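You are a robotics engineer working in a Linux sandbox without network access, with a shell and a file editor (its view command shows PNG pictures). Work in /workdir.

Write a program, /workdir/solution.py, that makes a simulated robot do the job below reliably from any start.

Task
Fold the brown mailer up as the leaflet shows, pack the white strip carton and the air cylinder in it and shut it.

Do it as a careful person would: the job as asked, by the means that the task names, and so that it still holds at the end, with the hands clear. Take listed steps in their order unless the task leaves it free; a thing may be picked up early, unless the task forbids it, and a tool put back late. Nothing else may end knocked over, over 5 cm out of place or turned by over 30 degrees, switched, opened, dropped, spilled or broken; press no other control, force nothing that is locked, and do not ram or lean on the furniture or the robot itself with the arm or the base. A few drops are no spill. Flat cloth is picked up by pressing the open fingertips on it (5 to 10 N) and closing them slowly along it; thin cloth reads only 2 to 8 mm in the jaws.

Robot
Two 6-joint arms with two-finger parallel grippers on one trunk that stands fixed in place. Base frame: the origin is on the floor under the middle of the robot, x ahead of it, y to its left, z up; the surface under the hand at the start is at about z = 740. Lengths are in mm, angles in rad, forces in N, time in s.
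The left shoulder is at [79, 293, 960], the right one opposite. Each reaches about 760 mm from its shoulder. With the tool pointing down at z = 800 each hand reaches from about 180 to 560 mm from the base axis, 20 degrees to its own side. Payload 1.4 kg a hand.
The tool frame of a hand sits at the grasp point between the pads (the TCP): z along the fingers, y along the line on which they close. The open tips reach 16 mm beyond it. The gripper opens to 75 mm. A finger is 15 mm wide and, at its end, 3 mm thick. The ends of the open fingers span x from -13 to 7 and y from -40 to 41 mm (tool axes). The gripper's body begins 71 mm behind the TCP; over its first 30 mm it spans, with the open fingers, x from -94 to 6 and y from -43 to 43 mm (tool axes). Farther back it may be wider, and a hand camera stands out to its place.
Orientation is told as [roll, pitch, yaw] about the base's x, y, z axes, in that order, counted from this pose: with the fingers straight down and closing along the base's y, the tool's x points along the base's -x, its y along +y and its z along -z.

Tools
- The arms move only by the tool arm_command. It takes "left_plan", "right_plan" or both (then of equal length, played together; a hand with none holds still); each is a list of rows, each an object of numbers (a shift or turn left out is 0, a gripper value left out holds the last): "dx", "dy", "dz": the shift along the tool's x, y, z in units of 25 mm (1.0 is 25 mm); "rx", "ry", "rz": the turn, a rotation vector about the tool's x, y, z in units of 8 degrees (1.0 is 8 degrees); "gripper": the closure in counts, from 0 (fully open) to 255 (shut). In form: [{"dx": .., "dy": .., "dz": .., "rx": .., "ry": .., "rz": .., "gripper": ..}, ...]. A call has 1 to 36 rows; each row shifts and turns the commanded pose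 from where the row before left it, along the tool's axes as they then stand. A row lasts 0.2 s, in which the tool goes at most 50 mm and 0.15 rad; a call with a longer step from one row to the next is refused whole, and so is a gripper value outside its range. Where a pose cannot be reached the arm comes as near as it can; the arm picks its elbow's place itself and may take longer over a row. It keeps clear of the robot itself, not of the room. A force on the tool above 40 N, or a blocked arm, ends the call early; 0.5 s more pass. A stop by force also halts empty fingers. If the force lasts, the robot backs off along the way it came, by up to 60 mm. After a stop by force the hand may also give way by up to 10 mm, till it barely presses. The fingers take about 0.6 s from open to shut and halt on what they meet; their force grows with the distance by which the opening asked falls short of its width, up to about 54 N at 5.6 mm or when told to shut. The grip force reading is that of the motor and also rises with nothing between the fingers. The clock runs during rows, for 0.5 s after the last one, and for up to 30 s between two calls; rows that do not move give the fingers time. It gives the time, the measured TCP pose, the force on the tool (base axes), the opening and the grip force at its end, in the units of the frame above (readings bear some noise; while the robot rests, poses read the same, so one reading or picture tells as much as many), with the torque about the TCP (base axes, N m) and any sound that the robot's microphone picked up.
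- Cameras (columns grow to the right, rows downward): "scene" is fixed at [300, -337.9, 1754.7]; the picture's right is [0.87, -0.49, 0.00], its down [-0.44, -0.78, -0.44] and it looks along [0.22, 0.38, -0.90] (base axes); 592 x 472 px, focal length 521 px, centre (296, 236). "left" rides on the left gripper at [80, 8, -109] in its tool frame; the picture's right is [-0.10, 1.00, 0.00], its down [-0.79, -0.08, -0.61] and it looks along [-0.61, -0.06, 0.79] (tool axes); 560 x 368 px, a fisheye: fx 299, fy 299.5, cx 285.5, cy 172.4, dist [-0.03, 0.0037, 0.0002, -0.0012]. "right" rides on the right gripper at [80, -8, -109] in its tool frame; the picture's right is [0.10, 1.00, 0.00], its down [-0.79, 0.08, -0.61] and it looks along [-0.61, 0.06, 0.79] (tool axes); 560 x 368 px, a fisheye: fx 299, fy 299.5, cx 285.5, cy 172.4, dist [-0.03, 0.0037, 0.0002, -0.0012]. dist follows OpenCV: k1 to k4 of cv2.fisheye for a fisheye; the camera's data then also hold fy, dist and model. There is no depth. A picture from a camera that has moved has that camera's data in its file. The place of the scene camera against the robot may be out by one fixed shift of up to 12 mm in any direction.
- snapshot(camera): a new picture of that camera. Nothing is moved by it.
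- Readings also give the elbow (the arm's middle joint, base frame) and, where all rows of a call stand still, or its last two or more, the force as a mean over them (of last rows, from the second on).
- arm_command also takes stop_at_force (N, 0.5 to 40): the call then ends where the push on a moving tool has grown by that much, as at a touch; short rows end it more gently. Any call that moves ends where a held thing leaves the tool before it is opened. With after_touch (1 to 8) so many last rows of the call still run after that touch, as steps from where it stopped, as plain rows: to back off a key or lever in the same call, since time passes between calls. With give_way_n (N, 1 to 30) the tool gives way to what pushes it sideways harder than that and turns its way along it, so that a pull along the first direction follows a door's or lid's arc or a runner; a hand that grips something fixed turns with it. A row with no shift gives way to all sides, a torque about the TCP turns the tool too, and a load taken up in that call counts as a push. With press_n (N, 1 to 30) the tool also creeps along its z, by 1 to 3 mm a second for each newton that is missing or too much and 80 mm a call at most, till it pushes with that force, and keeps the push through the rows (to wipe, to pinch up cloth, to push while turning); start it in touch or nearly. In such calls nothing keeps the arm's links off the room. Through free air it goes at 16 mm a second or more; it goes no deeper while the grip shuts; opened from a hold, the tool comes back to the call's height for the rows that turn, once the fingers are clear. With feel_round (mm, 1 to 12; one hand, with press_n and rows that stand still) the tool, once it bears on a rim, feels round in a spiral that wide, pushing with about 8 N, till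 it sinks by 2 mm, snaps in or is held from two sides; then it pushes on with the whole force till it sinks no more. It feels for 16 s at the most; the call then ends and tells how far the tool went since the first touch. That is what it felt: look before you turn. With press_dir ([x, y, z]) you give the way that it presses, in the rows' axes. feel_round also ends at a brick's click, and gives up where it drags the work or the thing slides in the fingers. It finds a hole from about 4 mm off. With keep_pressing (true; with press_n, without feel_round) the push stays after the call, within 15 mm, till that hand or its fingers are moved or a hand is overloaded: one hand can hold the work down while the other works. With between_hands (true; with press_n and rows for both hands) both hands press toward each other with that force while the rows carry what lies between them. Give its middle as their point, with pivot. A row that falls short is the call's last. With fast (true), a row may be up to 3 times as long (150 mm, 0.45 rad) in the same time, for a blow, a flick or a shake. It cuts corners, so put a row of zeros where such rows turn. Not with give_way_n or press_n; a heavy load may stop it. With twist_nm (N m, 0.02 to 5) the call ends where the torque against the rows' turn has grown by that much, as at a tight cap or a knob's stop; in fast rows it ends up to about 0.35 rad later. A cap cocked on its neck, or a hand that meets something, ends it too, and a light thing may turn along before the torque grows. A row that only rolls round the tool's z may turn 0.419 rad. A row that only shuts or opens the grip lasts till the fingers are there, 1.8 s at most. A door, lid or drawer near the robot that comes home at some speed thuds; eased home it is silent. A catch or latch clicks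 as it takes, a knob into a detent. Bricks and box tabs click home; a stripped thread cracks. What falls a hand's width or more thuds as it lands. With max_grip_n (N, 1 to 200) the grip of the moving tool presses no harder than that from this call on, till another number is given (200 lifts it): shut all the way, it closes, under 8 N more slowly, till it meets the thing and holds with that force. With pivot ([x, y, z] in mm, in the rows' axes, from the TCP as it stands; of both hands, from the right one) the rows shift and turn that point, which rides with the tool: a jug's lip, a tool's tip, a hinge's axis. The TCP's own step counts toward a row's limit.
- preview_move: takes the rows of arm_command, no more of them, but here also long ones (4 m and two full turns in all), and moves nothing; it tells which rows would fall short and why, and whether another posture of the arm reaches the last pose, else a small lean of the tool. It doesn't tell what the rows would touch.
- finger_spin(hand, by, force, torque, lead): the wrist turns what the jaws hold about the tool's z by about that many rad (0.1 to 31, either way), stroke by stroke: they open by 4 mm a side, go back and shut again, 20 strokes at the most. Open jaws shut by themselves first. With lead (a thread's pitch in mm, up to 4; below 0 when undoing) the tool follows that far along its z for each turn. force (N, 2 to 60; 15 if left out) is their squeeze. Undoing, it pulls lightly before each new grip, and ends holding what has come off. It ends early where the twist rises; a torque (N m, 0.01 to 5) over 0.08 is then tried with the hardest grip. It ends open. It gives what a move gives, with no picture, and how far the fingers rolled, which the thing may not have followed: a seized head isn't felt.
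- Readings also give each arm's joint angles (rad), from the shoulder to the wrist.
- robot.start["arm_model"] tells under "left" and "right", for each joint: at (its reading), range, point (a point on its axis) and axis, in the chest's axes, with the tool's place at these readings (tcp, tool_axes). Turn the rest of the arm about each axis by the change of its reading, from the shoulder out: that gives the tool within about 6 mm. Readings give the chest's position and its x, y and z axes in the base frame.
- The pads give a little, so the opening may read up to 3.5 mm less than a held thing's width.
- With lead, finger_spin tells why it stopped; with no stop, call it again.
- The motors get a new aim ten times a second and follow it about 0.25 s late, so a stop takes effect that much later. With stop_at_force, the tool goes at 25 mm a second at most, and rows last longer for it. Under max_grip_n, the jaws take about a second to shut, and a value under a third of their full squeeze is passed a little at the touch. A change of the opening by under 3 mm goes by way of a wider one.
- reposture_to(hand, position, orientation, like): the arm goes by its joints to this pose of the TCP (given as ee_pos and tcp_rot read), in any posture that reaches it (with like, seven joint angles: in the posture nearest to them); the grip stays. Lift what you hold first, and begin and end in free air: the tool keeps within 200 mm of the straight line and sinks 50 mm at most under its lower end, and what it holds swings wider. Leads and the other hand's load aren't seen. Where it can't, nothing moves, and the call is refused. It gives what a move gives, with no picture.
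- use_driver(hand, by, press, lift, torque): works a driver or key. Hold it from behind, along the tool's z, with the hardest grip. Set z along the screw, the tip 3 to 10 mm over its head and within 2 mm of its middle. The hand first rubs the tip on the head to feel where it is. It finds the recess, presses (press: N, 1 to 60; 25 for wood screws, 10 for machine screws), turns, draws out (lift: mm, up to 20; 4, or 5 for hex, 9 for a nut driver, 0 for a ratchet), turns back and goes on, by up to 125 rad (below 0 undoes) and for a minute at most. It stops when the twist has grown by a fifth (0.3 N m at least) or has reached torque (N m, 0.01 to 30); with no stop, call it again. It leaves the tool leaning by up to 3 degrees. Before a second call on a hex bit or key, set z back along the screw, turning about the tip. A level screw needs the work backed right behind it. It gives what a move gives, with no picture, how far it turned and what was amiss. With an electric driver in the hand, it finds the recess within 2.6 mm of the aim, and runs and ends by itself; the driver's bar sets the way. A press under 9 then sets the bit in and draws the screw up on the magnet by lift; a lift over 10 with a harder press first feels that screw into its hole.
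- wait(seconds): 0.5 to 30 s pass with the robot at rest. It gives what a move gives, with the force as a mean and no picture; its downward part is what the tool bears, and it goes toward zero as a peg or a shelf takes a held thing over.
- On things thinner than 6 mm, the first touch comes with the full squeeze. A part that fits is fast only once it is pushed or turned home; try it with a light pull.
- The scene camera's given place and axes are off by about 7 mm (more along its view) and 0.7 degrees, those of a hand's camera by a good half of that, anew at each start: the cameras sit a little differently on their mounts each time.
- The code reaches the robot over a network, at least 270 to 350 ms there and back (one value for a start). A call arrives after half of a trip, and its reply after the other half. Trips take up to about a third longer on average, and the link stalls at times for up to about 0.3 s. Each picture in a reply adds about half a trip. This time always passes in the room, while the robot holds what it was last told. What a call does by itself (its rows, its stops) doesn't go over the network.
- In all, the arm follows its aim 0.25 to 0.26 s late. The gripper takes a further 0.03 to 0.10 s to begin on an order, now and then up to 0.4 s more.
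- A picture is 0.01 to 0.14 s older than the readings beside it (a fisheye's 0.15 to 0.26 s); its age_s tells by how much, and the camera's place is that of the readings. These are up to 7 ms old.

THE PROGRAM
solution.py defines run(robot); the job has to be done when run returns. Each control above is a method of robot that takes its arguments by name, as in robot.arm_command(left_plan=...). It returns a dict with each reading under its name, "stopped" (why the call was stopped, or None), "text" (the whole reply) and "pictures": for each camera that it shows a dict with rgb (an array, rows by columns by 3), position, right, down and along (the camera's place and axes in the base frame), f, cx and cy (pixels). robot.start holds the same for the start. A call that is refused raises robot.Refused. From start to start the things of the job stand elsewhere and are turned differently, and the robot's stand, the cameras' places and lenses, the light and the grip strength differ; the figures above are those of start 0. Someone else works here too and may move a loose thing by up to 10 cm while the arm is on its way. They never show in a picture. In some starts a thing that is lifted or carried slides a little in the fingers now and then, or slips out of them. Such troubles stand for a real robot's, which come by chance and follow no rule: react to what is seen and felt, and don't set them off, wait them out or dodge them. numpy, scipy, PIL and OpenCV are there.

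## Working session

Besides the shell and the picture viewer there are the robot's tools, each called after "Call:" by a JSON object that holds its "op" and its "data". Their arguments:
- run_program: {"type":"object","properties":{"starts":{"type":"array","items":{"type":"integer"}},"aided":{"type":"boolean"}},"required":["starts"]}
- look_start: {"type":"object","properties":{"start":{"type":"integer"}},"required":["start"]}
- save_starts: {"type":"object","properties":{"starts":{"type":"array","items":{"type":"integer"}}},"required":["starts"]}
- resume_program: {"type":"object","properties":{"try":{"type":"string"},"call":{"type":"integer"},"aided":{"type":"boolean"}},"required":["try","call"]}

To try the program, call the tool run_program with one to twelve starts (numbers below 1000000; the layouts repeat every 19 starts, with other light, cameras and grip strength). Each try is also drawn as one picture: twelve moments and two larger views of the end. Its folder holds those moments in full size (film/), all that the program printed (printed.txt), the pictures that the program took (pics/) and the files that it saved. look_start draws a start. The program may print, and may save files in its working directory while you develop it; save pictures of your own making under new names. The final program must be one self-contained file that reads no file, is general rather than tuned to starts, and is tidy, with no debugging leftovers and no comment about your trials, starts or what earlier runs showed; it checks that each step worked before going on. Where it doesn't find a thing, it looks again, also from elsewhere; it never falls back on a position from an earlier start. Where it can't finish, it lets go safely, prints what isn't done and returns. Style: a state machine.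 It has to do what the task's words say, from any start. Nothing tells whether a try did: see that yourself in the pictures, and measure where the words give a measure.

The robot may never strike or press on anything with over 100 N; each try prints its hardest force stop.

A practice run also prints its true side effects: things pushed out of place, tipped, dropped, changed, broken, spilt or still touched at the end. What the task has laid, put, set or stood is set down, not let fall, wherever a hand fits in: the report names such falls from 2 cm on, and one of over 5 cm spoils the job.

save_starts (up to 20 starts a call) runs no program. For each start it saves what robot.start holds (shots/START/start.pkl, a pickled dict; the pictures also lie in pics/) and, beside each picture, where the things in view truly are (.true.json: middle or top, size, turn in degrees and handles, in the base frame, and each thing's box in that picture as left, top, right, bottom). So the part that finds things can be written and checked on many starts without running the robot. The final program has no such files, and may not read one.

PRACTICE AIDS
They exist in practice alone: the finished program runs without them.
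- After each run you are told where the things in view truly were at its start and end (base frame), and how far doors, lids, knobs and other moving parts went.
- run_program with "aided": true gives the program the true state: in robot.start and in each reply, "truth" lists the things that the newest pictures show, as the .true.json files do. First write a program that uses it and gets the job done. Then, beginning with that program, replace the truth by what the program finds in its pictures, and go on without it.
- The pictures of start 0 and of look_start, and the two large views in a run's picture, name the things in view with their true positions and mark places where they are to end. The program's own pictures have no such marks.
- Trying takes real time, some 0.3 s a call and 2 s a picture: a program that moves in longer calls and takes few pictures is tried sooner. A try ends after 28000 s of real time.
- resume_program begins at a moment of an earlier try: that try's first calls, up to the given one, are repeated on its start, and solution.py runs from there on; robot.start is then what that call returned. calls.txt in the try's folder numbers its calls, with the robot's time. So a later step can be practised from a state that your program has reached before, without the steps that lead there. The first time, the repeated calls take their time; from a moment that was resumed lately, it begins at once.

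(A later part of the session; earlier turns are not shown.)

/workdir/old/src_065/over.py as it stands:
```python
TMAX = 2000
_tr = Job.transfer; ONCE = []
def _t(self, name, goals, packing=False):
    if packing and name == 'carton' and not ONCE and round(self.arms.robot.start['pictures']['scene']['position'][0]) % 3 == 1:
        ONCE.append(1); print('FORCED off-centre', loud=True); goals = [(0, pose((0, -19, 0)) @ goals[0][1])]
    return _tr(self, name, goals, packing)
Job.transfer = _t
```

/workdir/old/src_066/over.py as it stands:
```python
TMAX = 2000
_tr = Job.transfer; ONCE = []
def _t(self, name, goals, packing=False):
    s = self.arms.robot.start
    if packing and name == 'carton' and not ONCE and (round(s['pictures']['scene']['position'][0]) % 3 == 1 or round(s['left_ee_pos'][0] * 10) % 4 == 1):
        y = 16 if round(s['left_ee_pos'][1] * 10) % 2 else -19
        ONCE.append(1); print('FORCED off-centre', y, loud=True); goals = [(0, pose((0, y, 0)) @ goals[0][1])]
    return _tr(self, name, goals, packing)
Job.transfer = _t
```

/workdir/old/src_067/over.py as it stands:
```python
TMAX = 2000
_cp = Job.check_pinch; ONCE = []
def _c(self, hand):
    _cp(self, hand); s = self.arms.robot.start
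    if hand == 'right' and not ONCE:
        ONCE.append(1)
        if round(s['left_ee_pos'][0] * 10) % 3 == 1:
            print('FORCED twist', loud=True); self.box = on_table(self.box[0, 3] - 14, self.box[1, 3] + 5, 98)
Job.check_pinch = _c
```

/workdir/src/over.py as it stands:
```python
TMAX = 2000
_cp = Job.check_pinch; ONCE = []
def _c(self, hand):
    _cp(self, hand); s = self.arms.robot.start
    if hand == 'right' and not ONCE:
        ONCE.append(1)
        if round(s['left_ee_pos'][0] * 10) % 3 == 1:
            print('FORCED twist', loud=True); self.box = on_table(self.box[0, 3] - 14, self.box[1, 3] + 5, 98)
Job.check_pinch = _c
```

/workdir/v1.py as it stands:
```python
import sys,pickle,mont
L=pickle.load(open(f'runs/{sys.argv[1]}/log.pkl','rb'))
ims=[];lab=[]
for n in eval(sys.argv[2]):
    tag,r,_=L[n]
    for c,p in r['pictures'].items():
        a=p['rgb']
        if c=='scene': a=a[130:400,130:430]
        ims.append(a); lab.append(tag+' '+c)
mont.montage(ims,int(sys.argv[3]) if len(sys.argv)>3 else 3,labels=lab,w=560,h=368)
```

```bash
cd /workdir && rm -f old/over.py; mv src/over.py old/over.py; for r in runs/067_start* runs/066_start*; do echo $r; sed -n "/^== .* tuck/,\$p" $r/trace.txt | grep -E "bend_flap|take_wedg:(9|15)|   flap" | cut -c1-130 | head -12; done | head -190
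```

```text
runs/067_start163
539 bend_flap:3 l(55,73,219)d(-1,3,0)F(0,1,0)w50 flap=-1 lid=6
540 bend_flap:4 l(55,73,219)d(-0,3,1)F(0,-0,-0)w2 M(398,4,2.0 t0 z1) flap=-0 lid=7
541 bend_flap:10 l(7,73,156)d(-2,2,-5)F(-2,0,2)w3 M(406,2,0.0) flap=100 F=84 LFe=90 Lo=90 lid=21
543 take_wedg:9 r(41,-0,146)d(4,-2,4)F(-1,0,5)w42 M(406,2,0.0) B=88 flap=103
546 take_wedg:15 r(41,-0,146)d(1,-2,-0)F(-3,0,4)w39 flap=106 lid=24
   flap 106 depth 10
549 take_wedg:15 r(41,-0,146)d(1,-3,-2)F(-1,-0,5)w34 M(409,2,-0.7) flap=114
   flap 113 depth 13
552 take_wedg:15 r(41,-0,148)d(1,0,1)F(3,1,2)w34 M(408,3,-0.5) flap=116 lid=21 stopped: stopped in row 3 (right hand): the held th
553 take_wedg:15 r(41,-0,148)d(5,-3,-3)F(0,-0,5)w29 M(407,3,-0.5) flap=126 lid=20
   flap 126 depth 21
runs/067_start179
406 bend_flap:3 l(55,73,219)d(-2,-0,-0)F(-1,0,0)w50 flap=-1 lid=6
407 bend_flap:4 l(55,73,219)d(-2,-0,-1)F(0,-0,-0)w2 M(385,13,5.0 t0 z1) lid=5
408 bend_flap:10 l(7,73,156)d(-1,1,-4)F(-1,0,2)w3 M(398,14,3.0 t0 z1) flap=99 F=83 LFe=90 Lo=90 lid=21
410 take_wedg:9 r(41,0,146)d(5,-0,3)F(1,0,6)w42 M(398,14,2.6 t0 z1) B=89 flap=100 lid=22
413 take_wedg:15 r(41,0,146)d(-1,-2,-2)F(3,3,5)w37 flap=103 lid=27
   flap 107 depth 11
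416 take_wedg:15 r(41,0,148)d(-1,-1,-1)F(4,1,2)w36g7 M(399,14,2.5) flap=106 lid=25 stopped: stopped in row 3 (right hand): the hel
417 take_wedg:15 r(41,0,148)d(-1,-3,-2)F(-0,1,4)w35 M(400,14,2.3) B=90 flap=103
   flap 105 depth 8
420 take_wedg:15 r(41,0,148)d(-2,-3,-4)F(-1,0,4)w32 flap=110 lid=26
   flap 113 depth 11
423 take_wedg:15 r(41,0,150)d(-2,-4,-5)F(-2,0,4)w29g5 M(400,14,2.1) flap=115
runs/067_start183
401 bend_flap:3 l(55,73,219)d(2,3,-3)F(0,0,-0)w50 flap=-1 lid=6
402 bend_flap:4 l(55,73,219)d(2,3,-2)F(-0,1,2)w2 M(389,11,3.0) flap=1 lid=5
403 bend_flap:10 l(7,73,156)d(-2,2,-7)F(-1,0,8)w2 M(406,8,0.0) flap=90 F=83 LFe=90 Lo=90 lid=28
405 take_wedg:9 r(41,0,146)d(3,-1,1)F(-2,-1,5)w42 M(408,8,0.0) lid=29 Rt=78
408 take_wedg:15 r(41,0,146)d(1,-1,1)F(-3,-0,4)w39 flap=92 lid=31
   flap 92 depth 1
411 take_wedg:15 r(41,0,146)d(-2,-1,-4)F(-0,0,5)w35 M(410,8,-0.7) flap=93 lid=34 RFe=90
   flap 95 depth 3
414 take_wedg:15 r(41,0,149)d(-3,-1,-5)F(-3,-1,4)w32 M(411,8,-0.7) flap=92 lid=37 Rw=87
   flap 99 depth 4
417 take_wedg:15 r(41,0,151)d(-5,-1,-6)F(-3,-1,3)w28 M(414,8,-1.6) flap=88
   flap 88 depth -1
runs/067_start184
506 bend_flap:3 l(55,73,219)d(1,1,-1)F(1,-0,0)w50 flap=-1 lid=5
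507 bend_flap:4 l(55,73,219)d(-0,1,-1)F(0,-0,0)w2 lid=7
508 bend_flap:10 l(7,73,156)d(-0,2,-4)F(-2,0,1)w3 M(403,26,0.0 t0 z1) flap=102 LFe=90 Lo=90 lid=20
510 take_wedg:9 r(41,0,146)d(2,-0,3)F(1,0,6)w43 M(401,26,0.5) flap=106 lid=18
513 take_wedg:15 r(41,0,146)d(5,-1,0)F(-6,-2,4)w39 flap=114 lid=18
   flap 116 depth 18
runs/067_start187
375 bend_flap:3 l(55,73,219)d(2,1,-2)F(1,0,-0)w50 flap=-1 lid=6
376 bend_flap:4 l(55,73,219)d(2,1,-2)F(1,1,0)w2
377 bend_flap:10 l(7,73,156)d(-1,2,-2)F(-3,2,6)w3 M(395,14,-1.0 t0 z1) flap=101 LFe=90 Lo=90 lid=22
379 take_wedg:9 r(41,-0,146)d(3,-1,3)F(1,0,5)w42 flap=103 lid=21
382 take_wedg:15 r(41,-0,146)d(1,-1,0)F(-1,-1,4)w38 flap=105 lid=25
   flap 108 depth 11
385 take_wedg:15 r(41,-0,146)d(2,-2,-0)F(-6,-3,5)w33 flap=113
   flap 115 depth 14
runs/067_start188
399 bend_flap:3 l(55,73,219)d(-1,2,-3)F(1,1,-0)w50 flap=-1 lid=4
400 bend_flap:4 l(55,73,219)d(-1,2,-1)F(1,1,0)w2 M(394,18,3.0) lid=5
401 bend_flap:10 l(7,73,156)d(-1,1,-2)F(-2,1,3)w3 M(398,19,0.0 t0 z1) flap=103 LFe=90 Lo=90 lid=18
403 take_wedg:9 r(41,-0,146)d(4,-1,3)F(-1,-1,5)w42 M(398,19,0.0) flap=106 Lt=79 lid=17
406 take_wedg:15 r(41,-0,146)d(5,-1,-0)F(-3,-0,3)w37 B=89 flap=115 Ri=101
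   flap 115 depth 19
runs/067_start189
391 bend_flap:3 l(55,73,219)d(-1,1,-2)F(0,0,-1)w50 flap=-1 lid=5
392 bend_flap:4 l(55,73,219)d(-1,1,-1)F(0,-0,-0)w2 lid=7
393 bend_flap:10 l(7,73,156)d(-2,1,-3)F(-1,2,2)w3 M(408,12,-1.0 t0 z1) flap=100 F=83 LFe=90 Lo=90 lid=22
395 take_wedg:9 r(41,0,146)d(2,-0,3)F(-2,-1,4)w43 M(408,12,-1.3 t0 z1) flap=102
398 take_wedg:15 r(41,0,146)d(1,-1,1)F(0,-2,5)w38 flap=107 lid=25
   flap 112 depth 14
401 take_wedg:15 r(41,0,146)d(7,0,1)F(3,2,2)w32 M(409,13,-1.8) flap=123 lid=20 stopped: stopped in row 3 (right hand): the held th
402 take_wedg:15 r(41,0,146)d(7,2,2)F(-3,0,-0)w37 M(408,13,-1.8) flap=120 lid=17 stopped: stopped in row 2 (right hand): the held 
403 take_wedg:15 r(41,0,146)d(8,0,3)F(-5,-1,-0)w37 M(407,14,-1.8) flap=119 lid=16 stopped: stopped in row 2 (right hand): the held
404 take_wedg:15 r(41,0,146)d(6,-1,-1)F(-2,0,4)w33 M(407,13,-1.8) flap=123 lid=18
   flap 124 depth 22
runs/067_start190
381 bend_flap:3 l(57,73,219)d(-0,-0,-1)F(1,1,-0)w50 flap=-1 lid=6
382 bend_flap:4 l(57,73,219)d(-0,-0,-1)F(1,0,-0)w2 M(389,17,4.0) flap=-2
383 bend_flap:10 l(9,73,157)d(-2,1,-3)F(-0,-1,0)w3 M(395,20,0.0 t1 z2) flap=98 F=83 LFe=90 Lo=90 lid=23
385 take_wedg:9 r(42,0,147)d(1,-1,3)F(-0,0,5)w42 M(395,19,0.0 t1 z1) B=88 flap=100 lid=23
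388 take_wedg:15 r(42,0,147)d(-1,-1,-3)F(4,2,4)w39 B=88 flap=108 lid=25 Rt=78
   flap 109 depth 12
391 take_wedg:15 r(42,0,148)d(1,-2,-5)F(-2,0,2)w35 flap=113
   flap 113 depth 13
394 take_wedg:15 r(42,0,150)d(2,-0,-2)F(-1,-0,1)w32 M(397,19,-0.3) flap=117 lid=22 stopped: stopped in row 3 (right hand): the hel
395 take_wedg:15 r(42,0,150)d(2,-2,-4)F(0,0,4)w32
   flap 118 depth 15
runs/067_start191
385 bend_flap:3 l(55,73,219)d(1,0,-3)F(1,1,1)w50 flap=-1 lid=5
386 bend_flap:4 l(55,73,219)d(1,1,-3)F(1,1,-0)w2 flap=1 lid=4
387 bend_flap:10 l(7,73,156)d(-2,1,-2)F(0,1,3)w3 M(398,17,-3.0) flap=101 LFe=90 Lo=90 lid=20
389 take_wedg:9 r(41,0,146)d(0,-1,4)F(-2,-1,6)w43 M(398,17,-2.8) flap=102
392 take_wedg:15 r(41,0,146)d(1,-1,-1)F(-5,-2,4)w37 flap=112
   flap 113 depth 16
395 take_wedg:15 r(41,0,147)d(5,-3,-2)F(-2,-0,4)w35 M(400,17,-3.6) flap=122 lid=19
   flap 121 depth 20
runs/067_start192
397 bend_flap:3 l(55,73,219)d(-2,0,0)F(-2,-1,-0)w50 flap=-1 lid=5
398 bend_flap:4 l(55,73,219)d(-2,1,0)F(-0,-1,1)w2 M(391,10,3.0 t0 z1) lid=7
399 bend_flap:10 l(7,73,156)d(-3,1,-3)F(0,0,4)w3 M(400,10,-1.0 t1 z2) flap=99 F=83 LFe=90 Lo=90 lid=23
401 take_wedg:9 r(41,0,146)d(2,-0,2)F(1,1,7)w42 M(399,10,-0.5 t1 z2) flap=102 lid=22
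404 take_wedg:15 r(41,0,146)d(2,-2,0)F(-5,-2,4)w37 flap=108
   flap 110 depth 13
407 take_wedg:15 r(41,0,146)d(1,-3,-1)F(-3,-1,4)w35 flap=113
   flap 114 depth 14
runs/067_start193
382 bend_flap:3 l(55,73,219)d(1,1,-1)F(1,1,-1)w50 flap=-1 lid=6
383 bend_flap:4 l(55,73,219)d(-0,1,-2)F(-1,-1,-0)w2 lid=7
384 bend_flap:10 l(7,73,156)d(-3,2,-3)F(-1,0,4)w3 M(403,23,-3.0 t1 z1) flap=98 F=83 LFe=90 Lo=90 lid=23
386 take_wedg:9 r(41,-0,146)d(-0,-1,3)F(-1,0,6)w42 flap=100 Li=103
389 take_wedg:15 r(41,-0,146)d(-2,-1,-1)F(-3,-1,4)w38 M(406,23,-3.3) flap=102 Lt=76 lid=27
   flap 108 depth 11
392 take_wedg:15 r(41,-0,147)d(-3,-2,-1)F(-3,0,4)w35 flap=106
   flap 107 depth 10
395 take_wedg:15 r(41,-0,147)d(-2,-2,-4)F(4,2,6)w32 M(405,23,-3.4) flap=114
   flap 117 depth 14
runs/067_start197
415 bend_flap:3 l(55,73,219)d(2,1,-1)F(2,0,-0)w50 flap=-1 lid=6
416 bend_flap:4 l(55,73,219)d(1,1,-1)F(1,1,1)w2 M(403,10,1.0) lid=7
417 bend_flap:10 l(7,73,156)d(-2,2,-2)F(1,0,0)w3 M(410,12,-3.0 t1 z2) flap=99 F=83 LFe=90 Lo=90 lid=24
419 take_wedg:9 r(41,0,146)d(2,-0,4)F(0,0,6)w42 M(409,11,-3.1 t0 z1) flap=102 lid=22
422 take_wedg:15 r(41,0,146)d(2,-1,1)F(-1,0,4)w38 flap=106 lid=25
   flap 107 depth 11
425 take_wedg:15 r(41,0,146)d(2,-1,-1)F(-3,-1,4)w33 M(413,12,-3.6) B=86 flap=116 lid=26
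   flap 118 depth 17
runs/066_start161
387 bend_flap:3 l(55,73,219)d(1,-0,0)F(4,1,-2)w50 flap=-1 lid=6
388 bend_flap:4 l(55,73,219)d(0,-0,0)F(1,0,0)w2 M(396,9,1.0 t0 z1) flap=-0 lid=8
389 bend_flap:10 l(7,73,156)d(-2,1,-3)F(-1,1,3)w3 M(399,11,-1.0 t0 z1) flap=103 LFe=90 Lo=90 lid=21
391 take_wedg:9 r(41,0,146)d(2,-2,4)F(1,-1,5)w42 flap=104
394 take_wedg:15 r(41,0,146)d(2,-2,-0)F(4,2,5)w36 flap=114 lid=22
   flap 117 depth 19
runs/066_start163
runs/066_start175
382 bend_flap:3 l(55,73,219)d(2,1,-2)F(2,0,-1)w51 flap=-1 lid=7
383 bend_flap:4 l(55,73,219)d(1,1,-2)F(1,0,-0)w2 M(392,8,2.0 t0 z1)
384 bend_flap:10 l(7,73,156)d(-2,1,-1)F(-1,1,4)w3 M(398,8,-2.0) flap=100 LFe=90 Lo=90 lid=24
386 take_wedg:9 r(41,0,146)d(1,-2,3)F(-2,-0,6)w43 flap=102
389 take_wedg:15 r(41,0,146)d(2,-2,1)F(-1,-0,5)w38 B=86 flap=102 lid=28
   flap 104 depth 9
392 take_wedg:15 r(41,0,146)d(2,-2,-1)F(-3,-0,4)w35 flap=111
   flap 112 depth 12
395 take_wedg:15 r(41,0,147)d(5,-1,1)F(-5,-1,1)w34 M(403,9,-2.6) flap=116 lid=24 stopped: stopped in row 3 (right hand): the held 
396 take_wedg:15 r(41,0,147)d(6,-0,2)F(-1,-1,2)w31 M(402,10,-2.5) flap=117 lid=23 stopped: stopped in row 5 (right hand): the held
397 take_wedg:15 r(41,0,147)d(6,-1,2)F(-2,-0,5)w31
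   flap 117 depth 14
runs/066_start176
417 bend_flap:3 l(55,73,219)d(1,1,-1)F(4,1,0)w50 flap=-1 lid=6
418 bend_flap:4 l(55,73,219)d(0,1,-1)F(1,-1,0)w2 lid=8
419 bend_flap:10 l(7,73,156)d(-0,2,-3)F(-2,1,3)w3 M(398,6,-2.0 t0 z1) flap=99 LFe=90 Lo=90 lid=23
421 take_wedg:9 r(41,0,146)d(5,-1,4)F(0,-0,6)w42 flap=101
424 take_wedg:15 r(41,0,146)d(4,-2,2)F(0,1,4)w39 flap=104
   flap 104 depth 9
427 take_wedg:15 r(41,0,145)d(3,-2,2)F(2,-0,5)w37 flap=107
   flap 108 depth 11
430 take_wedg:15 r(41,0,145)d(2,-2,2)F(-3,-0,4)w37 flap=108
   flap 108 depth 11
433 take_wedg:15 r(41,0,144)d(4,-3,-1)F(-6,-1,4)w34 flap=118 lid=24
   flap 119 depth 17
runs/066_start177
390 bend_flap:3 l(55,73,219)d(2,1,-2)F(3,0,-2)w50 flap=-1 lid=6
391 bend_flap:4 l(55,73,219)d(1,0,-1)F(1,1,-1)w2 flap=-0 lid=7
392 bend_flap:10 l(7,73,156)d(-3,2,-4)F(-2,0,5)w3 M(401,13,-2.0 t0 z1) flap=98 F=83 LFe=90 Lo=90 lid=24
394 take_wedg:9 r(41,0,146)d(-1,-2,2)F(-1,1,6)w42 flap=99 F=84 lid=25
397 take_wedg:15 r(41,0,146)d(-2,-3,-2)F(-2,-1,4)w39 flap=101 lid=28
   flap 107 depth 11
400 take_wedg:15 r(41,0,148)d(-2,-3,-4)F(-2,-1,3)w33 flap=109
   flap 111 depth 12
403 take_wedg:15 r(41,0,149)d(-0,-2,-1)F(5,2,2)w35 M(403,14,-2.3) B=87 flap=111 lid=25 stopped: stopped in row 3 (right hand): the
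404 take_wedg:15 r(41,0,149)d(1,-3,-4)F(-1,-0,4)w30g4 M(402,14,-1.8) flap=118
   flap 118 depth 15
runs/066_start179
runs/066_start180
371 bend_flap:3 l(55,73,219)d(2,0,-3)F(2,1,-0)w50 flap=-1 lid=6
372 bend_flap:4 l(55,73,219)d(2,0,-3)F(-0,-0,0)w2
373 bend_flap:10 l(7,73,156)d(-1,1,-4)F(-0,1,-0)w3 M(389,24,-2.0 t1 z1) flap=98 F=83 LFe=90 Lo=90 lid=23
375 take_wedg:9 r(41,-0,146)d(1,-1,2)F(-1,-1,5)w42 flap=99
378 take_wedg:15 r(41,-0,146)d(-1,-1,-0)F(-1,0,4)w39 flap=99 lid=27 RFe=90
   flap 101 depth 6
381 take_wedg:15 r(41,-0,146)d(-2,-1,-1)F(-2,0,4)w35 flap=103 lid=28
   flap 105 depth 8
384 take_wedg:15 r(41,-0,147)d(-3,2,4)F(1,0,1)w31 M(391,26,-2.3) Li=102 lid=27 stopped: stopped in row 3 (right hand): the held th
385 take_wedg:15 r(41,-0,147)d(-2,-1,1)F(-2,1,5)w31
   flap 106 depth 8
388 take_wedg:15 r(41,-0,146)d(-3,-1,-1)F(-2,1,6)w28g4 M(391,26,-2.5) flap=114 lid=28
runs/066_start181
399 bend_flap:3 l(55,73,219)d(1,0,-1)F(1,1,-1)w50 flap=-1 lid=6
400 bend_flap:4 l(55,73,219)d(-0,0,-1)F(0,1,-0)w2 flap=-0 lid=5
401 bend_flap:10 l(7,73,156)d(-3,0,-4)F(-2,1,3)w3 M(384,21,-3.0 t1 z2) flap=97 F=84 LFe=90 Lo=90 lid=23 Rt=79
403 take_wedg:9 r(41,0,146)d(3,0,6)F(-1,-0,6)w42 M(383,21,-3.1 t1 z2) flap=98 lid=24
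406 take_wedg:15 r(41,0,146)d(0,-0,2)F(-2,-1,5)w39 flap=99 lid=28
   flap 97 depth 4
```

```bash
cd /workdir && python3 v1.py 067_start183 "[410,413,416,419,422,453]" >/dev/null; sed -n '/def lid_pose/,/def bend_flap/p' src/e_job.py | grep -n "def "; sed -n '/def flap_grip/,/def bend_flap/p' src/e_job.py; sed -n '/def slide/,/def [a-z_]*(.*$/p' src/e_job.py | head -5
```

```text
1:    def lid_pose(self, lid, flap=None):
5:    def flap_grip(self, lid, flap, push=0, out=0, width=0):
10:    def wedge_grip(self, lid, width, along=0, down=0, tilt=None):
16:    def bend_flap(self, lid):
    def flap_grip(self, lid, flap, push=0, out=0, width=0):
        """The left hand's jaws on the left end of the tuck flap, or `out` from it, pushing along the lid."""
        way = Way((277, 73 + out, CARD / 2), ry(90) @ lean(78, 90), width=width).moved(self.lid_pose(lid, flap))
        return way.but(push=-push * self.lid_pose(lid)[:3, 0])

    def wedge_grip(self, lid, width, along=0, down=0, tilt=None):
        """The right hand's far jaw on the lid, and its near jaw ahead of the flap's crease."""
        T = self.lid_pose(lid)
        R = ry(WEDGE_TILT - lid if tilt is None else -tilt) @ lean(40, -90)
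        return Way(apply(T, (237 - WEDGE, 0, 0)) + (SKID, 0, 0), R, (6, width / 2, 16), -along * T[:3, 0] - (0, 0, down), width)

    def bend_flap(self, lid):
    def slide(self, goal, heading=90):
        """Takes the mailer by its front wall and slides it to the goal."""
        slant = 90 - self.angles['front']
        grip = lambda box, width=PINCH: Way((-59 - 38 * sind(slant), 0, 38), ry(-slant) @ aim(heading), width=width).moved(box)
        self.arms.go({'right': [Way((-115, 0, 100), aim(min(heading, 0)), width=40).moved(self.box), grip(self.box, 40).shifted(z=55), grip(self.box, 40)]}, rest=1)
```

View /workdir/pics/m.png

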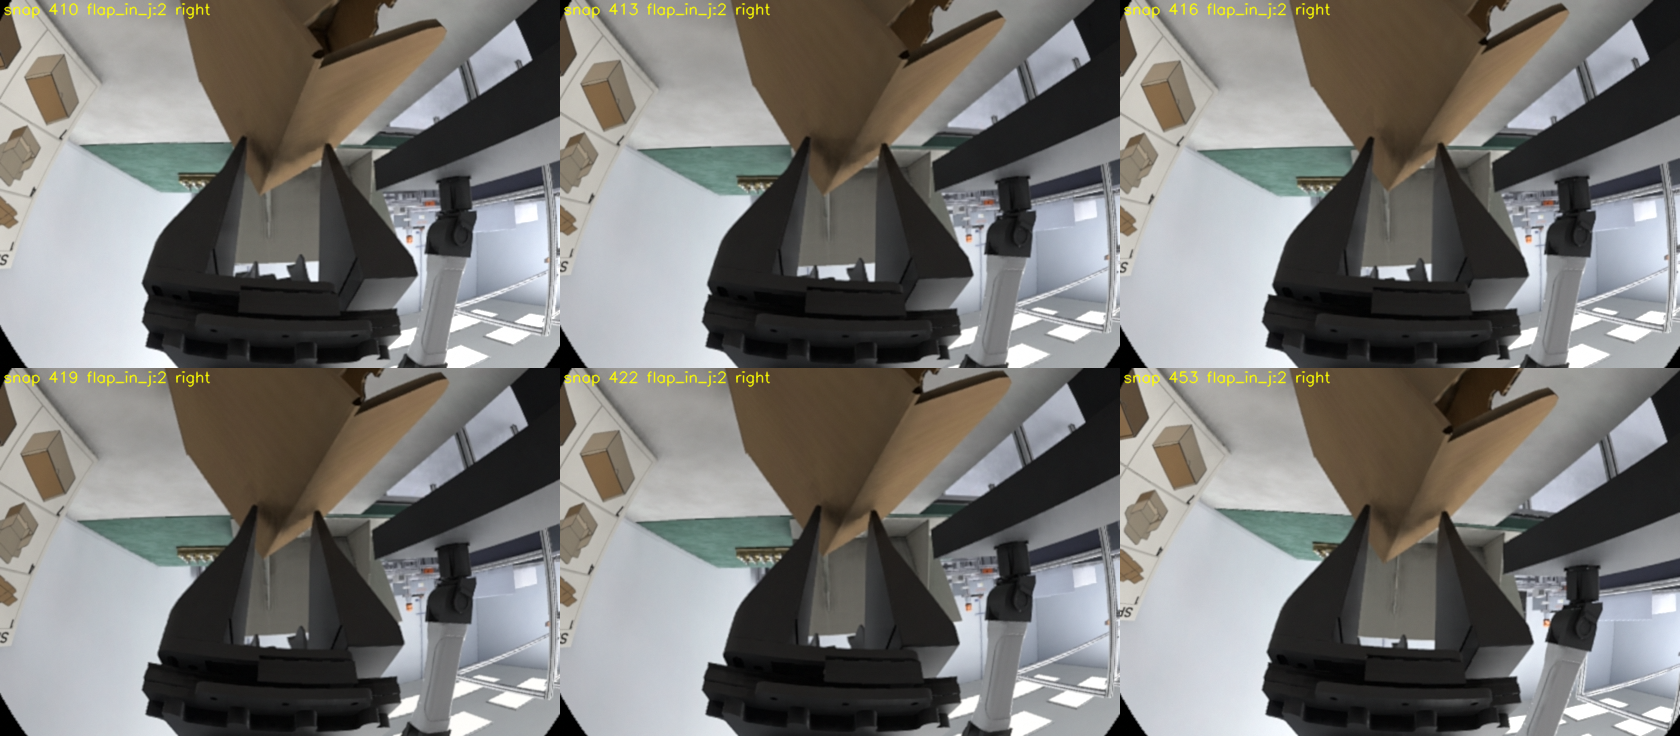

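```bash
cd /workdir && grep -n "SKID\|WEDGE\|BY_FLAP =" src/*.py | head; sed -n '/    def move(/,/    def let_go/p' src/e_job.py | head -150; sed -n '/def ready/,/def [a-z_]*(self.*/p' src/e_job.py | head -3; awk '/def ready/{f=1} f{print; n++} n>18{exit}' src/e_job.py
```

```text
src/e_job.py:18:BY_FLAP = Way((15, 200, 225), lean(40, 80, 15), width=50)
src/e_job.py:23:WEDGE = 28                     # how far from the flap's crease a jaw bears on the lid
src/e_job.py:24:WEDGE_FLAP = 113               # the flap's angle from which on it stays between the jaws
src/e_job.py:25:WEDGE_TILT = 115               # the lid's angle at which that hand is upright
src/e_job.py:26:SKID = 6                       # how far the mailer slides back while its flap is bent
src/e_job.py:984:        R = ry(WEDGE_TILT - lid if tilt is None else -tilt) @ lean(40, -90)
src/e_job.py:985:        return Way(apply(T, (237 - WEDGE, 0, 0)) + (SKID, 0, 0), R, (6, width / 2, 16), -along * T[:3, 0] - (0, 0, down), width)
src/e_job.py:1026:            if self.flap_in_jaws(lid + 9) > WEDGE_FLAP:
    def move(self, paths, **how):
        """Takes hands through ways that are given for the left hand in the working frame."""
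        self.arms.go({h: [w.sided(h).moved(self.frame) for w in ways] for h, ways in paths.items()}, **how)

    def press(self, hand, way, force=16, drag=0):
        self.arms.press(hand, way.but(push=(0, drag, -force)).sided(hand).moved(self.frame))

    def firmly(self, hand, ways, axes=(1, 1, 1), more=(0, 0, 0), **how):
        """Takes a hand through ways one by one, and makes up for how far it is held back along the axes.

        Gives what it adds to the ways by then, and how far the hand still is from the last one.
        """
        for way in ways:
            self.move({hand: [way.shifted(*more)]}, **how)
            short = self.arms.lag(hand) @ self.frame[:3, :3] * (1, SIGN[hand], 1) - more
            more = np.clip(more + .7 * short * axes, -20, 20)
        return more, short

    def here(self, hand):
        return self.arms.way[hand].moved(inv(self.frame)).sided(hand)

    def expect(self, *outcomes):
        """Notes the angles at which a step may leave the creases, the hoped-for ones first. They may also stay."""
        self.outcomes = [*outcomes, {}]

    def fit(self, view, angles, loose, shift, turn):
        """Fits the mailer to a view. Its angles are known, but the loose ones may be off by so many degrees."""
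        names = list(PANELS)[1:] + ['tilt']
        sigma = np.array([loose.get(n, 1.5 * (n in PANELS)) for n in names])
        mean = np.array([angles.get(n, 0) for n in names])
        flat = lambda u: self.box @ pose((shift * u[0], shift * u[1], 0), rz(turn * u[2]))
        state = lambda u: (flat(u) @ about((59, 0, 0), (0, 1, 0), mean[-1] + sigma[-1] * u[-1]), dict(zip(names, mean + sigma * u[3:])))
        u, covariance, share = settle([view], state, 3 + len(names))
        box, found = state(u)
        #% self.arms.robot.compare(flat(u), {n: found[n] for n in loose}, share, (view.card * view.cover(box, found)).sum())
        return Fit((view.card * view.cover(box, found)).sum(), share, flat(u), {**angles, **{n: found[n] for n in loose}})

    def judge(self, view, shift, turn, scale):
        """The best fit among the outcomes. Later ones, and angles in between, have to fit clearly better."""
        loose = {n: scale * max(6, abs(angle - self.angles.get(n, 0)) / 3) for outcome in self.outcomes for n, angle in outcome.items()}
        if scale > 1:
            loose = {**dict.fromkeys(self.angles, 4 * scale), **loose}
        better = lambda a, b: b if b.overlap > a.overlap + CLEARLY else a
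        fit = lambda angles, loose: self.fit(view, {**self.angles, **angles}, loose, scale * shift, scale * turn)
        best = functools.reduce(better, [fit(outcome, {}) for outcome in self.outcomes])
        return better(best, fit(best.angles, loose)) if loose else best

    def see(self, shift=10, turn=3):
        """Looks at the mailer. In doubt, looks again from elsewhere and allows for more."""
        plain = lambda view: view.shown(self.box, {**self.angles, **self.outcomes[0]}) > .45
        view = self.eyes.look('scene')
        fit = plain(view) and self.judge(view, shift, turn, 1)
        if not fit or fit.share < FIT:
            for view in filter(plain, self.other_views()):
                fits = (self.judge(view, shift, turn, scale) for scale in (1, 2, 4))
                fit = next((fit for fit in fits if fit.share > FIT), None) or self.judge(view, shift, turn, 1)
                if fit.share > FIT - .12:
                    break
            else:
                raise Trouble('the mailer does not look as it should')
        self.angles, self.outcomes = fit.angles, [{}]
        self.moved_to(fit.box)

    def moved_to(self, box):
        """Notes the mailer's new pose. What lies in it has gone along."""
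        self.items.update({name: box @ inv(self.box) @ place for name, place in self.items.items() if self.inside(name)})
        self.box = box

    def overviews(self):
        """Pictures of the scene camera with the arms swung to ever other places, first to where they hide least."""
        self.stand_aside()
        swing = lambda h, deg: about(self.arms.model[h].root[:3, 3], (0, 0, 1), deg)
        balls = {h: np.array(self.eyes.limbs(h)) for h in HANDS}
        shade = lambda h, deg: self.eyes.shade(np.c_[apply(swing(h, deg), balls[h][:, :3]), balls[h][:, 3]]) + abs(deg) / 1000
        for degs in zip(*[sorted(SWINGS[h], key=functools.partial(shade, h)) for h in HANDS]):
            arcs = {h: [ASIDE[h].moved(swing(h, s * deg)) for s in (0, .5, 1)] for h, deg in zip(HANDS, degs) if deg}
            if arcs:
                self.arms.go(arcs, rest=1)
            view = self.eyes.look('scene')
            if arcs:
                self.arms.go({h: arc[::-1] for h, arc in arcs.items()})
            yield view

    def other_views(self):
        """Pictures of the mailer with the arms away, then from each hand, then with the arms elsewhere."""
        overviews = self.overviews()
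        yield next(overviews)
        for h in HANDS:
            self.arms.travel(h, CLOSE_UP.sided(h), rest=1)
            view = self.eyes.look(h)
            self.arms.travel(h, ASIDE[h])
            yield view
        yield from overviews

    def let_go(self):
    def ready(self, room=32):
        """Begins a step: brings the mailer back to its place if it has wandered, and both hands beside it."""
        x, y = self.box[:2, 3] - STRAIGHT[:2]
    def ready(self, room=32):
        """Begins a step: brings the mailer back to its place if it has wandered, and both hands beside it."""
        x, y = self.box[:2, 3] - STRAIGHT[:2]
        if not (-14 < x < room and abs(y) < 28 and abs(yaw_of(self.box)) < 7) and self.angles.get('lid', 0) < 20:
            self.stand_aside()
            self.slide(on_table(*STRAIGHT))
            self.review()
        self.rise(*HANDS)
        self.arms.anchor()

    def hold(self, hand, x=-14, z=CARD):
        """Pins the base to the table, through what lies on it up to the height z."""
        way = Way((x, 8 - z / 3, z), lean(23 - z / 5, 0, 22), (6.5, 3, 16), width=0)
        self.move({hand: [way.but(P=(-45, 150, 110)), way.but(P=(x - 26, 20, 95)), way.shifted(z=14)]})
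        self.press(hand, way)

    def front_ear(self, hand):
        at = lambda a, out, heading, back, f, off=4: on_panel('left front ear', (-83, 142), {**self.angles, 'left front ear': a}, lean(out, heading, 0, back), f, off, width=0)
        first = at(0, 10, 68, 20, 0, 18)
```

```bash
cd /workdir && awk '/def take_edge/{f=1} f{print; n++} n>42{exit}' src/e_job.py; awk '/def scoop/{f=1} f{print; n++} n>32{exit}' src/e_job.py; grep -n -B14 "TROUBLE 104" runs/067_start184/trace.txt | cut -c1-170;  grep -n -B12 "TROUBLE 250" runs/067_start184/trace.txt | cut -c1-170
```

```text
    def take_edge(self, hand, names, creases, lifted, grip):
        """Takes the free edge of a strip of panels between the jaws, which end at the grip.

        If the strip lies flat, a fingertip is pressed against the edge, rolled in under it and lifts it till the
        creases stand at the angles `lifted`. The edge then stays far enough off the table for a jaw to go under it.
        """
        x, y = grip.P[0], creases[-1]
        edge = lambda deep, **how: by_edge(x, creases, [self.angles.get(name, 0) for name in names], deep, **how)
        height = edge(0).P[2]
        if height > 55:
            self.move({hand: [edge(-35, width=50).shifted(z=30), edge(-25, width=50)]})
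            if self.pinch(hand, edge(20)):
                return
            raise Trouble('a raised edge was missed')
        self.move({hand: [Way((x, y + 15, 95), lean(14, 6), width=0)]})
        if height > 12 and self.scoop(hand, y, 4, grip):
            return
        pry = lambda dy, z, out, heading, tilt, *push: Way((x, y + dy, z), lean(out, heading, tilt), (6.5, -3, 16), (0, *push), 0)
        arc = [by_edge(x, creases, s * np.array(lifted), deep=14).P for s in (.7, 1)]
        for _ in range(3):
            self.move({hand: [pry(14, 40, 14, 6, 0, 0, 0), pry(11, 14, 14, 6, 0, 0, 0)]})
            self.move({hand: [pry(7, 0, 14, 6, 0, 0, -2), pry(0, 0, 14, 6, 0, -5, -2)]}, step=4)
            self.move({hand: [pry(0, 0, 14, 6, 0, -8, -1), pry(0, 5, 14, 6, -8, -8, 0), pry(0, 10, 14, 6, -25, -8, 0), pry(0, 11, 16, -15, -25, -8, 0),
                              pry(-1, 18, 38, -15, -25, -4, 0), pry(-3, 32, 54, -15, -22, -3, 0)]}, step=4)
            self.move({hand: [pry(-15, 42, 58, -10, -15, -1, 0), *[pry(P[1] - y, P[2], 56, -3, -5, 0, 0) for P in arc]]}, step=9, turn=.1)
            self.move({hand: [pry(arc[0][1] - y, arc[0][2], 56, 0, 0, 0, 0), pry(15, 45, 46, 0, 0, 0, 0)]}, step=20)
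            if self.scoop(hand, y, 4, grip):
                return
        raise Trouble('an edge of the blank could not be lifted')

    def pin_from_front(self):
        """Pins the base with the right hand, which comes from above in case the blank has tipped onto its lid."""
        hold = Way((-15, 20, CARD), lean(52), (0, 3, 16), width=0)
        if not self.arms.presses('right'):
            self.move({'right': [hold.but(P=(-15, 130, 135), R=lean(35)), hold.but(P=(-15, 35, 115), R=lean(28))]})
            self.move({'right': [hold.but(P=(-15, 22, 35), R=lean(35)), hold.shifted(z=14)]}, step=18, rest=1)
            self.press('right', hold)

    def crease_back(self):
        """Raises the back wall by the lid's far edge, to give it a first bend."""
        arc = lambda *angles, **how: by_edge(0, BACK, angles, **how)
        self.expect({'back': 26, 'lid': 7, 'tilt': 0}, {'back': 26, 'lid': 7, 'tilt': 25})
        self.pin_from_front()
    def scoop(self, hand, y, z, grip):
        """Slides one jaw, at the height z, under a raised edge at y and takes the edge. Tells whether that worked."""
        low = lambda dy, dz: Way((grip.P[0], y + dy, z + dz), lean(54), (0, 28, 16), width=56)
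        self.move({hand: [low(18, 12), low(10, 0)]}, step=20)
        self.move({hand: [low(-15, 0)]}, step=7)
        #@ **self.arms.later
        if abs(self.frame[:3, 1] @ self.arms.lag(hand)) < 9 and self.pinch(hand, grip, 56):
            return True
        self.move({hand: [low(20, 16)]})
        return False

    def take_edge(self, hand, names, creases, lifted, grip):
        """Takes the free edge of a strip of panels between the jaws, which end at the grip.

        If the strip lies flat, a fingertip is pressed against the edge, rolled in under it and lifts it till the
        creases stand at the angles `lifted`. The edge then stays far enough off the table for a jaw to go under it.
        """
        x, y = grip.P[0], creases[-1]
        edge = lambda deep, **how: by_edge(x, creases, [self.angles.get(name, 0) for name in names], deep, **how)
        height = edge(0).P[2]
        if height > 55:
            self.move({hand: [edge(-35, width=50).shifted(z=30), edge(-25, width=50)]})
            if self.pinch(hand, edge(20)):
                return
            raise Trouble('a raised edge was missed')
        self.move({hand: [Way((x, y + 15, 95), lean(14, 6), width=0)]})
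        if height > 12 and self.scoop(hand, y, 4, grip):
            return
        pry = lambda dy, z, out, heading, tilt, *push: Way((x, y + dy, z), lean(out, heading, tilt), (6.5, -3, 16), (0, *push), 0)
        arc = [by_edge(x, creases, s * np.array(lifted), deep=14).P for s in (.7, 1)]
        for _ in range(3):
            self.move({hand: [pry(14, 40, 14, 6, 0, 0, 0), pry(11, 14, 14, 6, 0, 0, 0)]})
            self.move({hand: [pry(7, 0, 14, 6, 0, 0, -2), pry(0, 0, 14, 6, 0, -5, -2)]}, step=4)
110-91 take_edge:22 l(290,0,32)d(-12,-1,5)F(-1,2,0)w0
111-92 take_edge:24 l(229,0,139)d(1,-1,-4)F(-1,0,-1)w0
112-93 take_edge:25 l(308,0,45)d(-2,-1,2)F(0,-0,1)w0
113-94 scoop:3 l(303,0,4)d(2,-4,1)F(1,1,1)w56
114-95 scoop:4 l(278,-0,4)d(12,-1,-2)F(6,0,2)w56
115-96 scoop:8 l(313,0,20)d(-0,2,-2)F(-1,1,-2)w56
116-97 take_edge:20 l(304,0,14)d(1,-1,1)F(0,-1,0)w0
117-98 take_edge:21 l(293,0,0)d(-4,-2,1)F(5,1,4)w0
118-99 take_edge:22 l(290,0,32)d(-12,-3,7)F(0,-1,-0)w0
119-100 take_edge:24 l(229,0,139)d(2,-1,-2)F(1,-1,-1)w0
120-101 take_edge:25 l(308,0,45)d(-3,1,2)F(-0,-1,-0)w0
121-102 scoop:3 l(303,0,4)d(2,-2,3)F(1,-1,1)w56
122-103 scoop:4 l(278,-0,4)d(12,0,-1)F(8,-1,1)w56 M(336,-48,89.5)
123-104 scoop:8 l(313,0,20)d(2,-1,-0)F(-2,2,2)w56
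124:TROUBLE 104 crease_back an edge of the blank could not be lifted [('crease_back', 1422), ('take_edge', 1406)]
301-239 take_edge:25 l(-6,250,45)d(-3,-1,-1)F(-2,-0,0)w0
302-240 scoop:3 l(-6,245,4)d(1,3,2)F(4,2,-1)w56
303-241 scoop:4 l(-6,220,4)d(-3,11,-2)F(2,5,-2)w56
304-242 scoop:8 l(-6,255,20)d(-2,-1,0)F(-1,1,-1)w56
305-243 take_edge:20 l(-6,246,14)d(3,1,3)F(-1,1,1)w0
306-244 take_edge:21 l(-6,235,0)d(-1,-20,4)F(0,1,0)w0
307-245 take_edge:22 l(-6,232,32)d(1,-10,7)F(-1,-1,-1)w0 Lw=1
308-246 take_edge:24 l(-6,194,74)d(-2,3,-1)F(5,2,-2)w0
309-247 take_edge:25 l(-6,250,45)d(-3,-1,-1)F(-0,0,-1)w0
310-248 scoop:3 l(-6,245,4)d(0,4,1)F(-1,-0,2)w56
311-249 scoop:4 l(-6,220,4)d(-2,11,-2)F(-0,5,-0)w56
312-250 scoop:8 l(-6,255,20)d(-3,0,-1)F(-3,-3,-0)w56
313:TROUBLE 250 crease_side left an edge of the blank could not be lifted [('crease_side', 1655), ('take_edge', 1406)]
```

```bash
cd /workdir && sed -n '92,150p' runs/067_start184/trace.txt | cut -c1-150; echo ...; sed -n '280,372p' runs/067_start184/trace.txt | grep -v "scoop:[38]\|take_edge:25\|anchor\|stand_a" | cut -c1-150; for r in runs/06[567]_start*; do echo $r $(grep -c "take_edge:21" $r/trace.txt) $(grep -c TROUBLE $r/trace.txt); done | awk '{printf "%s:%s/%s ", substr($1,6), $2, $3}'
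```

```text
== 74 turn_blank t=159 12:42:20
75 anchor:6 left(-0.7,-0.2,-0.5) t=160.6
76 anchor:6 right(-0.1,-0.1,-0.3) t=161.7
== 76 crease_back t=162 12:42:24
77 pin_from_:4 r(-35,15,115)d(-1,2,3)F(-2,3,-0)w0
78 pin_from_:5 r(-20,15,17)d(2,-2,3)F(0,-0,1)w0
79 pin_from_:6 r(-20,15,3)d(-3,-1,-5)F(0,-0,18)w0 M(336,-48,89.6)
80 take_edge:14 l(308,0,95)d(1,0,2)F(-0,-1,0)w0
81 take_edge:20 l(304,0,14)d(3,-3,0)F(1,-1,1)w0
82 take_edge:21 l(293,0,0)d(-14,-2,4)F(1,1,0)w0
83 take_edge:22 l(290,0,32)d(-11,-2,6)F(-1,1,1)w0
84 take_edge:24 l(229,0,139)d(3,0,-4)F(-0,1,-1)w0
85 take_edge:25 l(308,0,45)d(-2,-0,1)F(2,-2,-2)w0
86 scoop:3 l(303,0,4)d(3,-2,0)F(0,-0,0)w55
87 scoop:4 l(278,-0,4)d(13,1,-2)F(8,0,3)w56
88 scoop:8 l(313,0,20)d(1,-1,-1)F(0,-1,-1)w56
89 take_edge:20 l(304,0,14)d(0,-1,2)F(1,0,1)w0
90 take_edge:21 l(293,0,0)d(-19,-3,5)F(2,-0,-0)w0
91 take_edge:22 l(290,0,32)d(-12,-1,5)F(-1,2,0)w0
92 take_edge:24 l(229,0,139)d(1,-1,-4)F(-1,0,-1)w0
93 take_edge:25 l(308,0,45)d(-2,-1,2)F(0,-0,1)w0
94 scoop:3 l(303,0,4)d(2,-4,1)F(1,1,1)w56
95 scoop:4 l(278,-0,4)d(12,-1,-2)F(6,0,2)w56
96 scoop:8 l(313,0,20)d(-0,2,-2)F(-1,1,-2)w56
97 take_edge:20 l(304,0,14)d(1,-1,1)F(0,-1,0)w0
98 take_edge:21 l(293,0,0)d(-4,-2,1)F(5,1,4)w0
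99 take_edge:22 l(290,0,32)d(-12,-3,7)F(0,-1,-0)w0
100 take_edge:24 l(229,0,139)d(2,-1,-2)F(1,-1,-1)w0
101 take_edge:25 l(308,0,45)d(-3,1,2)F(-0,-1,-0)w0
102 scoop:3 l(303,0,4)d(2,-2,3)F(1,-1,1)w56
103 scoop:4 l(278,-0,4)d(12,0,-1)F(8,-1,1)w56 M(336,-48,89.5)
104 scoop:8 l(313,0,20)d(2,-1,-0)F(-2,2,2)w56
TROUBLE 104 crease_back an edge of the blank could not be lifted [('crease_back', 1422), ('take_edge', 1406)]
crease_back: an edge of the blank could not be lifted
105 let_go:6 l(333,0,69)d(-1,0,-1)F(-1,0,-1)w75
106 let_go:6 r(-54,15,33)d(2,3,-3)F(-0,-0,-3)w0
107 stand_asi:9 l(333,0,260)d(1,-3,0)F(1,-2,0)w75
108 stand_asi:10 l(464,38,305)d(-1,0,-1)F(1,-0,1)w75
109 stand_asi:9 r(-54,15,260)d(-1,-1,-4)F(0,1,-0)w0
110 stand_asi:10 r(-487,103,305)d(4,-0,-2)F(-1,-1,1)w74 M(336,-48,90.0)
111 anchor:6 left(0.2,-0.1,-0.3) t=244.2
112 anchor:6 right(-0.4,1.9,-1.3) t=245.3
113 see:3 #23 scene
   see 0.99 27879 M(335,-54,89.6) err(-0.9,0.2,-0.5)
   see 0.83 27383 M(335,-56,89.7) err(-3.0,0.6,-0.5)
   see 0.78 27253 M(334,-53,89.5) err(-0.0,1.2,-0.6)
   see 0.99 27850 M(335,-54,89.6) err(-1.2,0.2,-0.5) B=2/? lid=-3/0 tilt=-1/?
== 113 crease_back t=245 12:46:37
114 pin_from_:4 r(-35,15,115)d(-3,1,4)F(-1,1,-1)w0 M(336,-48,89.5)
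115 pin_from_:5 r(-20,15,17)d(-0,-2,1)F(1,-1,-0)w0
116 pin_from_:6 r(-20,15,3)d(-4,-1,-5)F(-1,-0,18)w0
117 take_edge:14 l(308,0,95)d(2,-1,0)F(0,3,1)w0
118 take_edge:20 l(304,0,14)d(2,-1,1)F(-0,-1,2)w0
119 take_edge:21 l(293,0,0)d(-4,-1,1)F(5,0,1)w0
120 take_edge:22 l(290,0,32)d(-10,-3,6)F(-2,1,0)w0
121 take_edge:24 l(229,0,139)d(1,0,-3)F(0,0,0)w0
122 take_edge:25 l(308,0,45)d(-3,1,2)F(-0,-0,1)w0
123 scoop:3 l(303,0,4)d(1,-1,2)F(1,-0,1)w56
124 scoop:4 l(278,0,4)d(12,2,-2)F(7,1,2)w56
...
   see 0.87 15433 M(377,11,0.5) err(0.2,-0.4,-0.7)
   see 1.01 15586 M(377,11,0.5) err(0.2,-0.7,-0.6) B=81/? F=81/?
== 221 square t=549 12:59:01
== 221 crease_side left t=549 12:59:01
224 hold:3 r(-14,-7,17)d(-2,0,3)F(-3,-2,2)w0 M(377,17,0.5) B=81 F=82 lid=6
225 hold:4 r(-14,-7,3)d(-6,-5,-5)F(1,-0,16)w0
226 take_edge:14 l(-6,250,95)d(-1,-1,1)F(-4,-0,0)w0
227 take_edge:20 l(-6,246,14)d(4,-0,2)F(0,-1,2)w0
228 take_edge:21 l(-6,235,0)d(-1,-20,5)F(-2,1,1)w0
229 take_edge:22 l(-6,232,32)d(2,-11,8)F(-3,-1,1)w0 Lw=1
230 take_edge:24 l(-6,194,74)d(-2,2,-2)F(4,2,-2)w0
233 scoop:4 l(-6,220,4)d(-0,11,-2)F(0,6,2)w56
235 take_edge:20 l(-6,246,14)d(-1,0,3)F(0,0,1)w0
236 take_edge:21 l(-6,235,0)d(-1,-5,1)F(-2,4,2)w0
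237 take_edge:22 l(-6,232,32)d(1,-10,6)F(-0,-1,0)w0 Lw=1
238 take_edge:24 l(-6,194,74)d(-1,3,-2)F(1,1,-1)w0
241 scoop:4 l(-6,220,4)d(-3,11,-2)F(2,5,-2)w56
243 take_edge:20 l(-6,246,14)d(3,1,3)F(-1,1,1)w0
244 take_edge:21 l(-6,235,0)d(-1,-20,4)F(0,1,0)w0
245 take_edge:22 l(-6,232,32)d(1,-10,7)F(-1,-1,-1)w0 Lw=1
246 take_edge:24 l(-6,194,74)d(-2,3,-1)F(5,2,-2)w0
249 scoop:4 l(-6,220,4)d(-2,11,-2)F(-0,5,-0)w56
TROUBLE 250 crease_side left an edge of the blank could not be lifted [('crease_side', 1655), ('take_edge', 1406)]
crease_side left: an edge of the blank could not be lifted
251 let_go:6 l(-6,275,69)d(-2,-1,-0)F(-3,-3,-2)w75
252 let_go:6 r(-25,-21,45)d(-0,2,-2)F(1,1,-1)w0
259 see:3 #32 scene
   see 1.03 18015 M(377,11,0.5) err(0.2,-0.8,-0.6)
   see 0.89 17830 M(376,11,0.8) err(-0.3,-1.0,-0.3)
   see 0.79 16974 M(376,11,0.8) err(-0.6,-0.9,-0.3)
   see 1.03 18006 M(377,11,0.6) err(0.2,-0.8,-0.6) Lo=3/0 Lt=-0/0 Li=-6/-0
== 259 crease_side left t=629 13:01:52
260 rise:7 l(-45,200,130)d(2,1,2)F(2,-0,2)w75 r(-45,-200,130)d(-4,2,-0)F(-2,-1,0)w75 RBe=79 RFe=86
263 hold:3 r(-14,-7,17)d(-7,-1,2)F(-2,-2,1)w0 M(377,17,0.5) B=81 F=82 lid=6
264 hold:4 r(-14,-7,3)d(-7,-8,-4)F(-1,-1,15)w0
265 take_edge:14 l(-6,250,95)d(-0,-2,2)F(-4,-0,-1)w0
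266 take_edge:20 l(-6,246,14)d(1,-0,4)F(0,-0,0)w0
267 take_edge:21 l(-6,235,0)d(-1,-19,4)F(2,1,-1)w0
268 take_edge:22 l(-6,232,32)d(0,-11,5)F(-2,-1,-0)w0 Lw=1
269 take_edge:24 l(-6,194,74)d(-0,2,-3)F(-0,0,-1)w0
272 scoop:4 l(-6,220,4)d(-1,11,-2)F(2,7,-1)w56
274 take_edge:20 l(-6,246,14)d(2,0,2)F(3,1,-1)w0
275 take_edge:21 l(-6,235,0)d(-1,-21,5)F(1,1,0)w0
276 take_edge:22 l(-6,232,32)d(2,-11,8)F(1,0,-1)w0 Lw=1
277 take_edge:24 l(-6,194,74)d(0,3,-1)F(1,0,-0)w0
280 scoop:4 l(-6,220,4)d(-0,10,-1)F(1,7,-0)w56
282 take_edge:20 l(-6,246,14)d(1,2,4)F(1,-0,1)w0
283 take_edge:21 l(-6,235,0)d(-3,-21,4)F(2,-0,0)w0
284 take_edge:22 l(-6,232,32)d(2,-11,6)F(-3,-1,2)w0 Lw=1
285 take_edge:24 l(-6,194,74)d(-2,2,-2)F(-2,-0,0)w0
288 scoop:4 l(-6,220,4)d(0,11,-2)F(0,5,2)w56
TROUBLE 289 crease_side left an edge of the blank could not be lifted [('crease_side', 1655), ('take_edge', 1406)]
crease_side left: an edge of the blank could not be lifted
290 let_go:6 l(-6,275,69)d(-2,-0,-0)F(-1,-1,0)w75
291 let_go:6 r(-25,-21,45)d(-1,1,-2)F(-1,-0,-1)w0 M(378,17,0.5)
298 see:3 #33 scene
   see 1.03 18041 M(377,12,0.5) err(-0.2,-0.3,-0.6)
   see 0.89 17889 M(377,11,0.8) err(-0.8,-0.7,-0.3)
   see 0.86 17044 M(377,11,0.7) err(-0.6,-0.4,-0.4)
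065_start155:3/0 065_start157:3/0 065_start158:5/0 065_start160:5/0 065_start161:3/12 065_start162:5/0 065_start163:0/10 065_start164:3/1 065_start165:3/0 065_start168:5/1 065_start174:4/0 066_start161:5/0 066_start163:5/10 066_start175:3/6 066_start176:4/1 066_start177:3/0 066_start179:1/7 066_start180:4/0 066_start181:4/0 066_start182:5/0 066_start185:4/1 066_start186:4/0 067_start163:3/0 067_start179:5/0 067_start183:5/9 067_start184:15/3 067_start187:4/0 067_start188:3/0 067_start189:6/0 067_start190:4/0 067_start191:4/0 067_start192:4/0 067_start193:3/0 067_start197:5/1 
```

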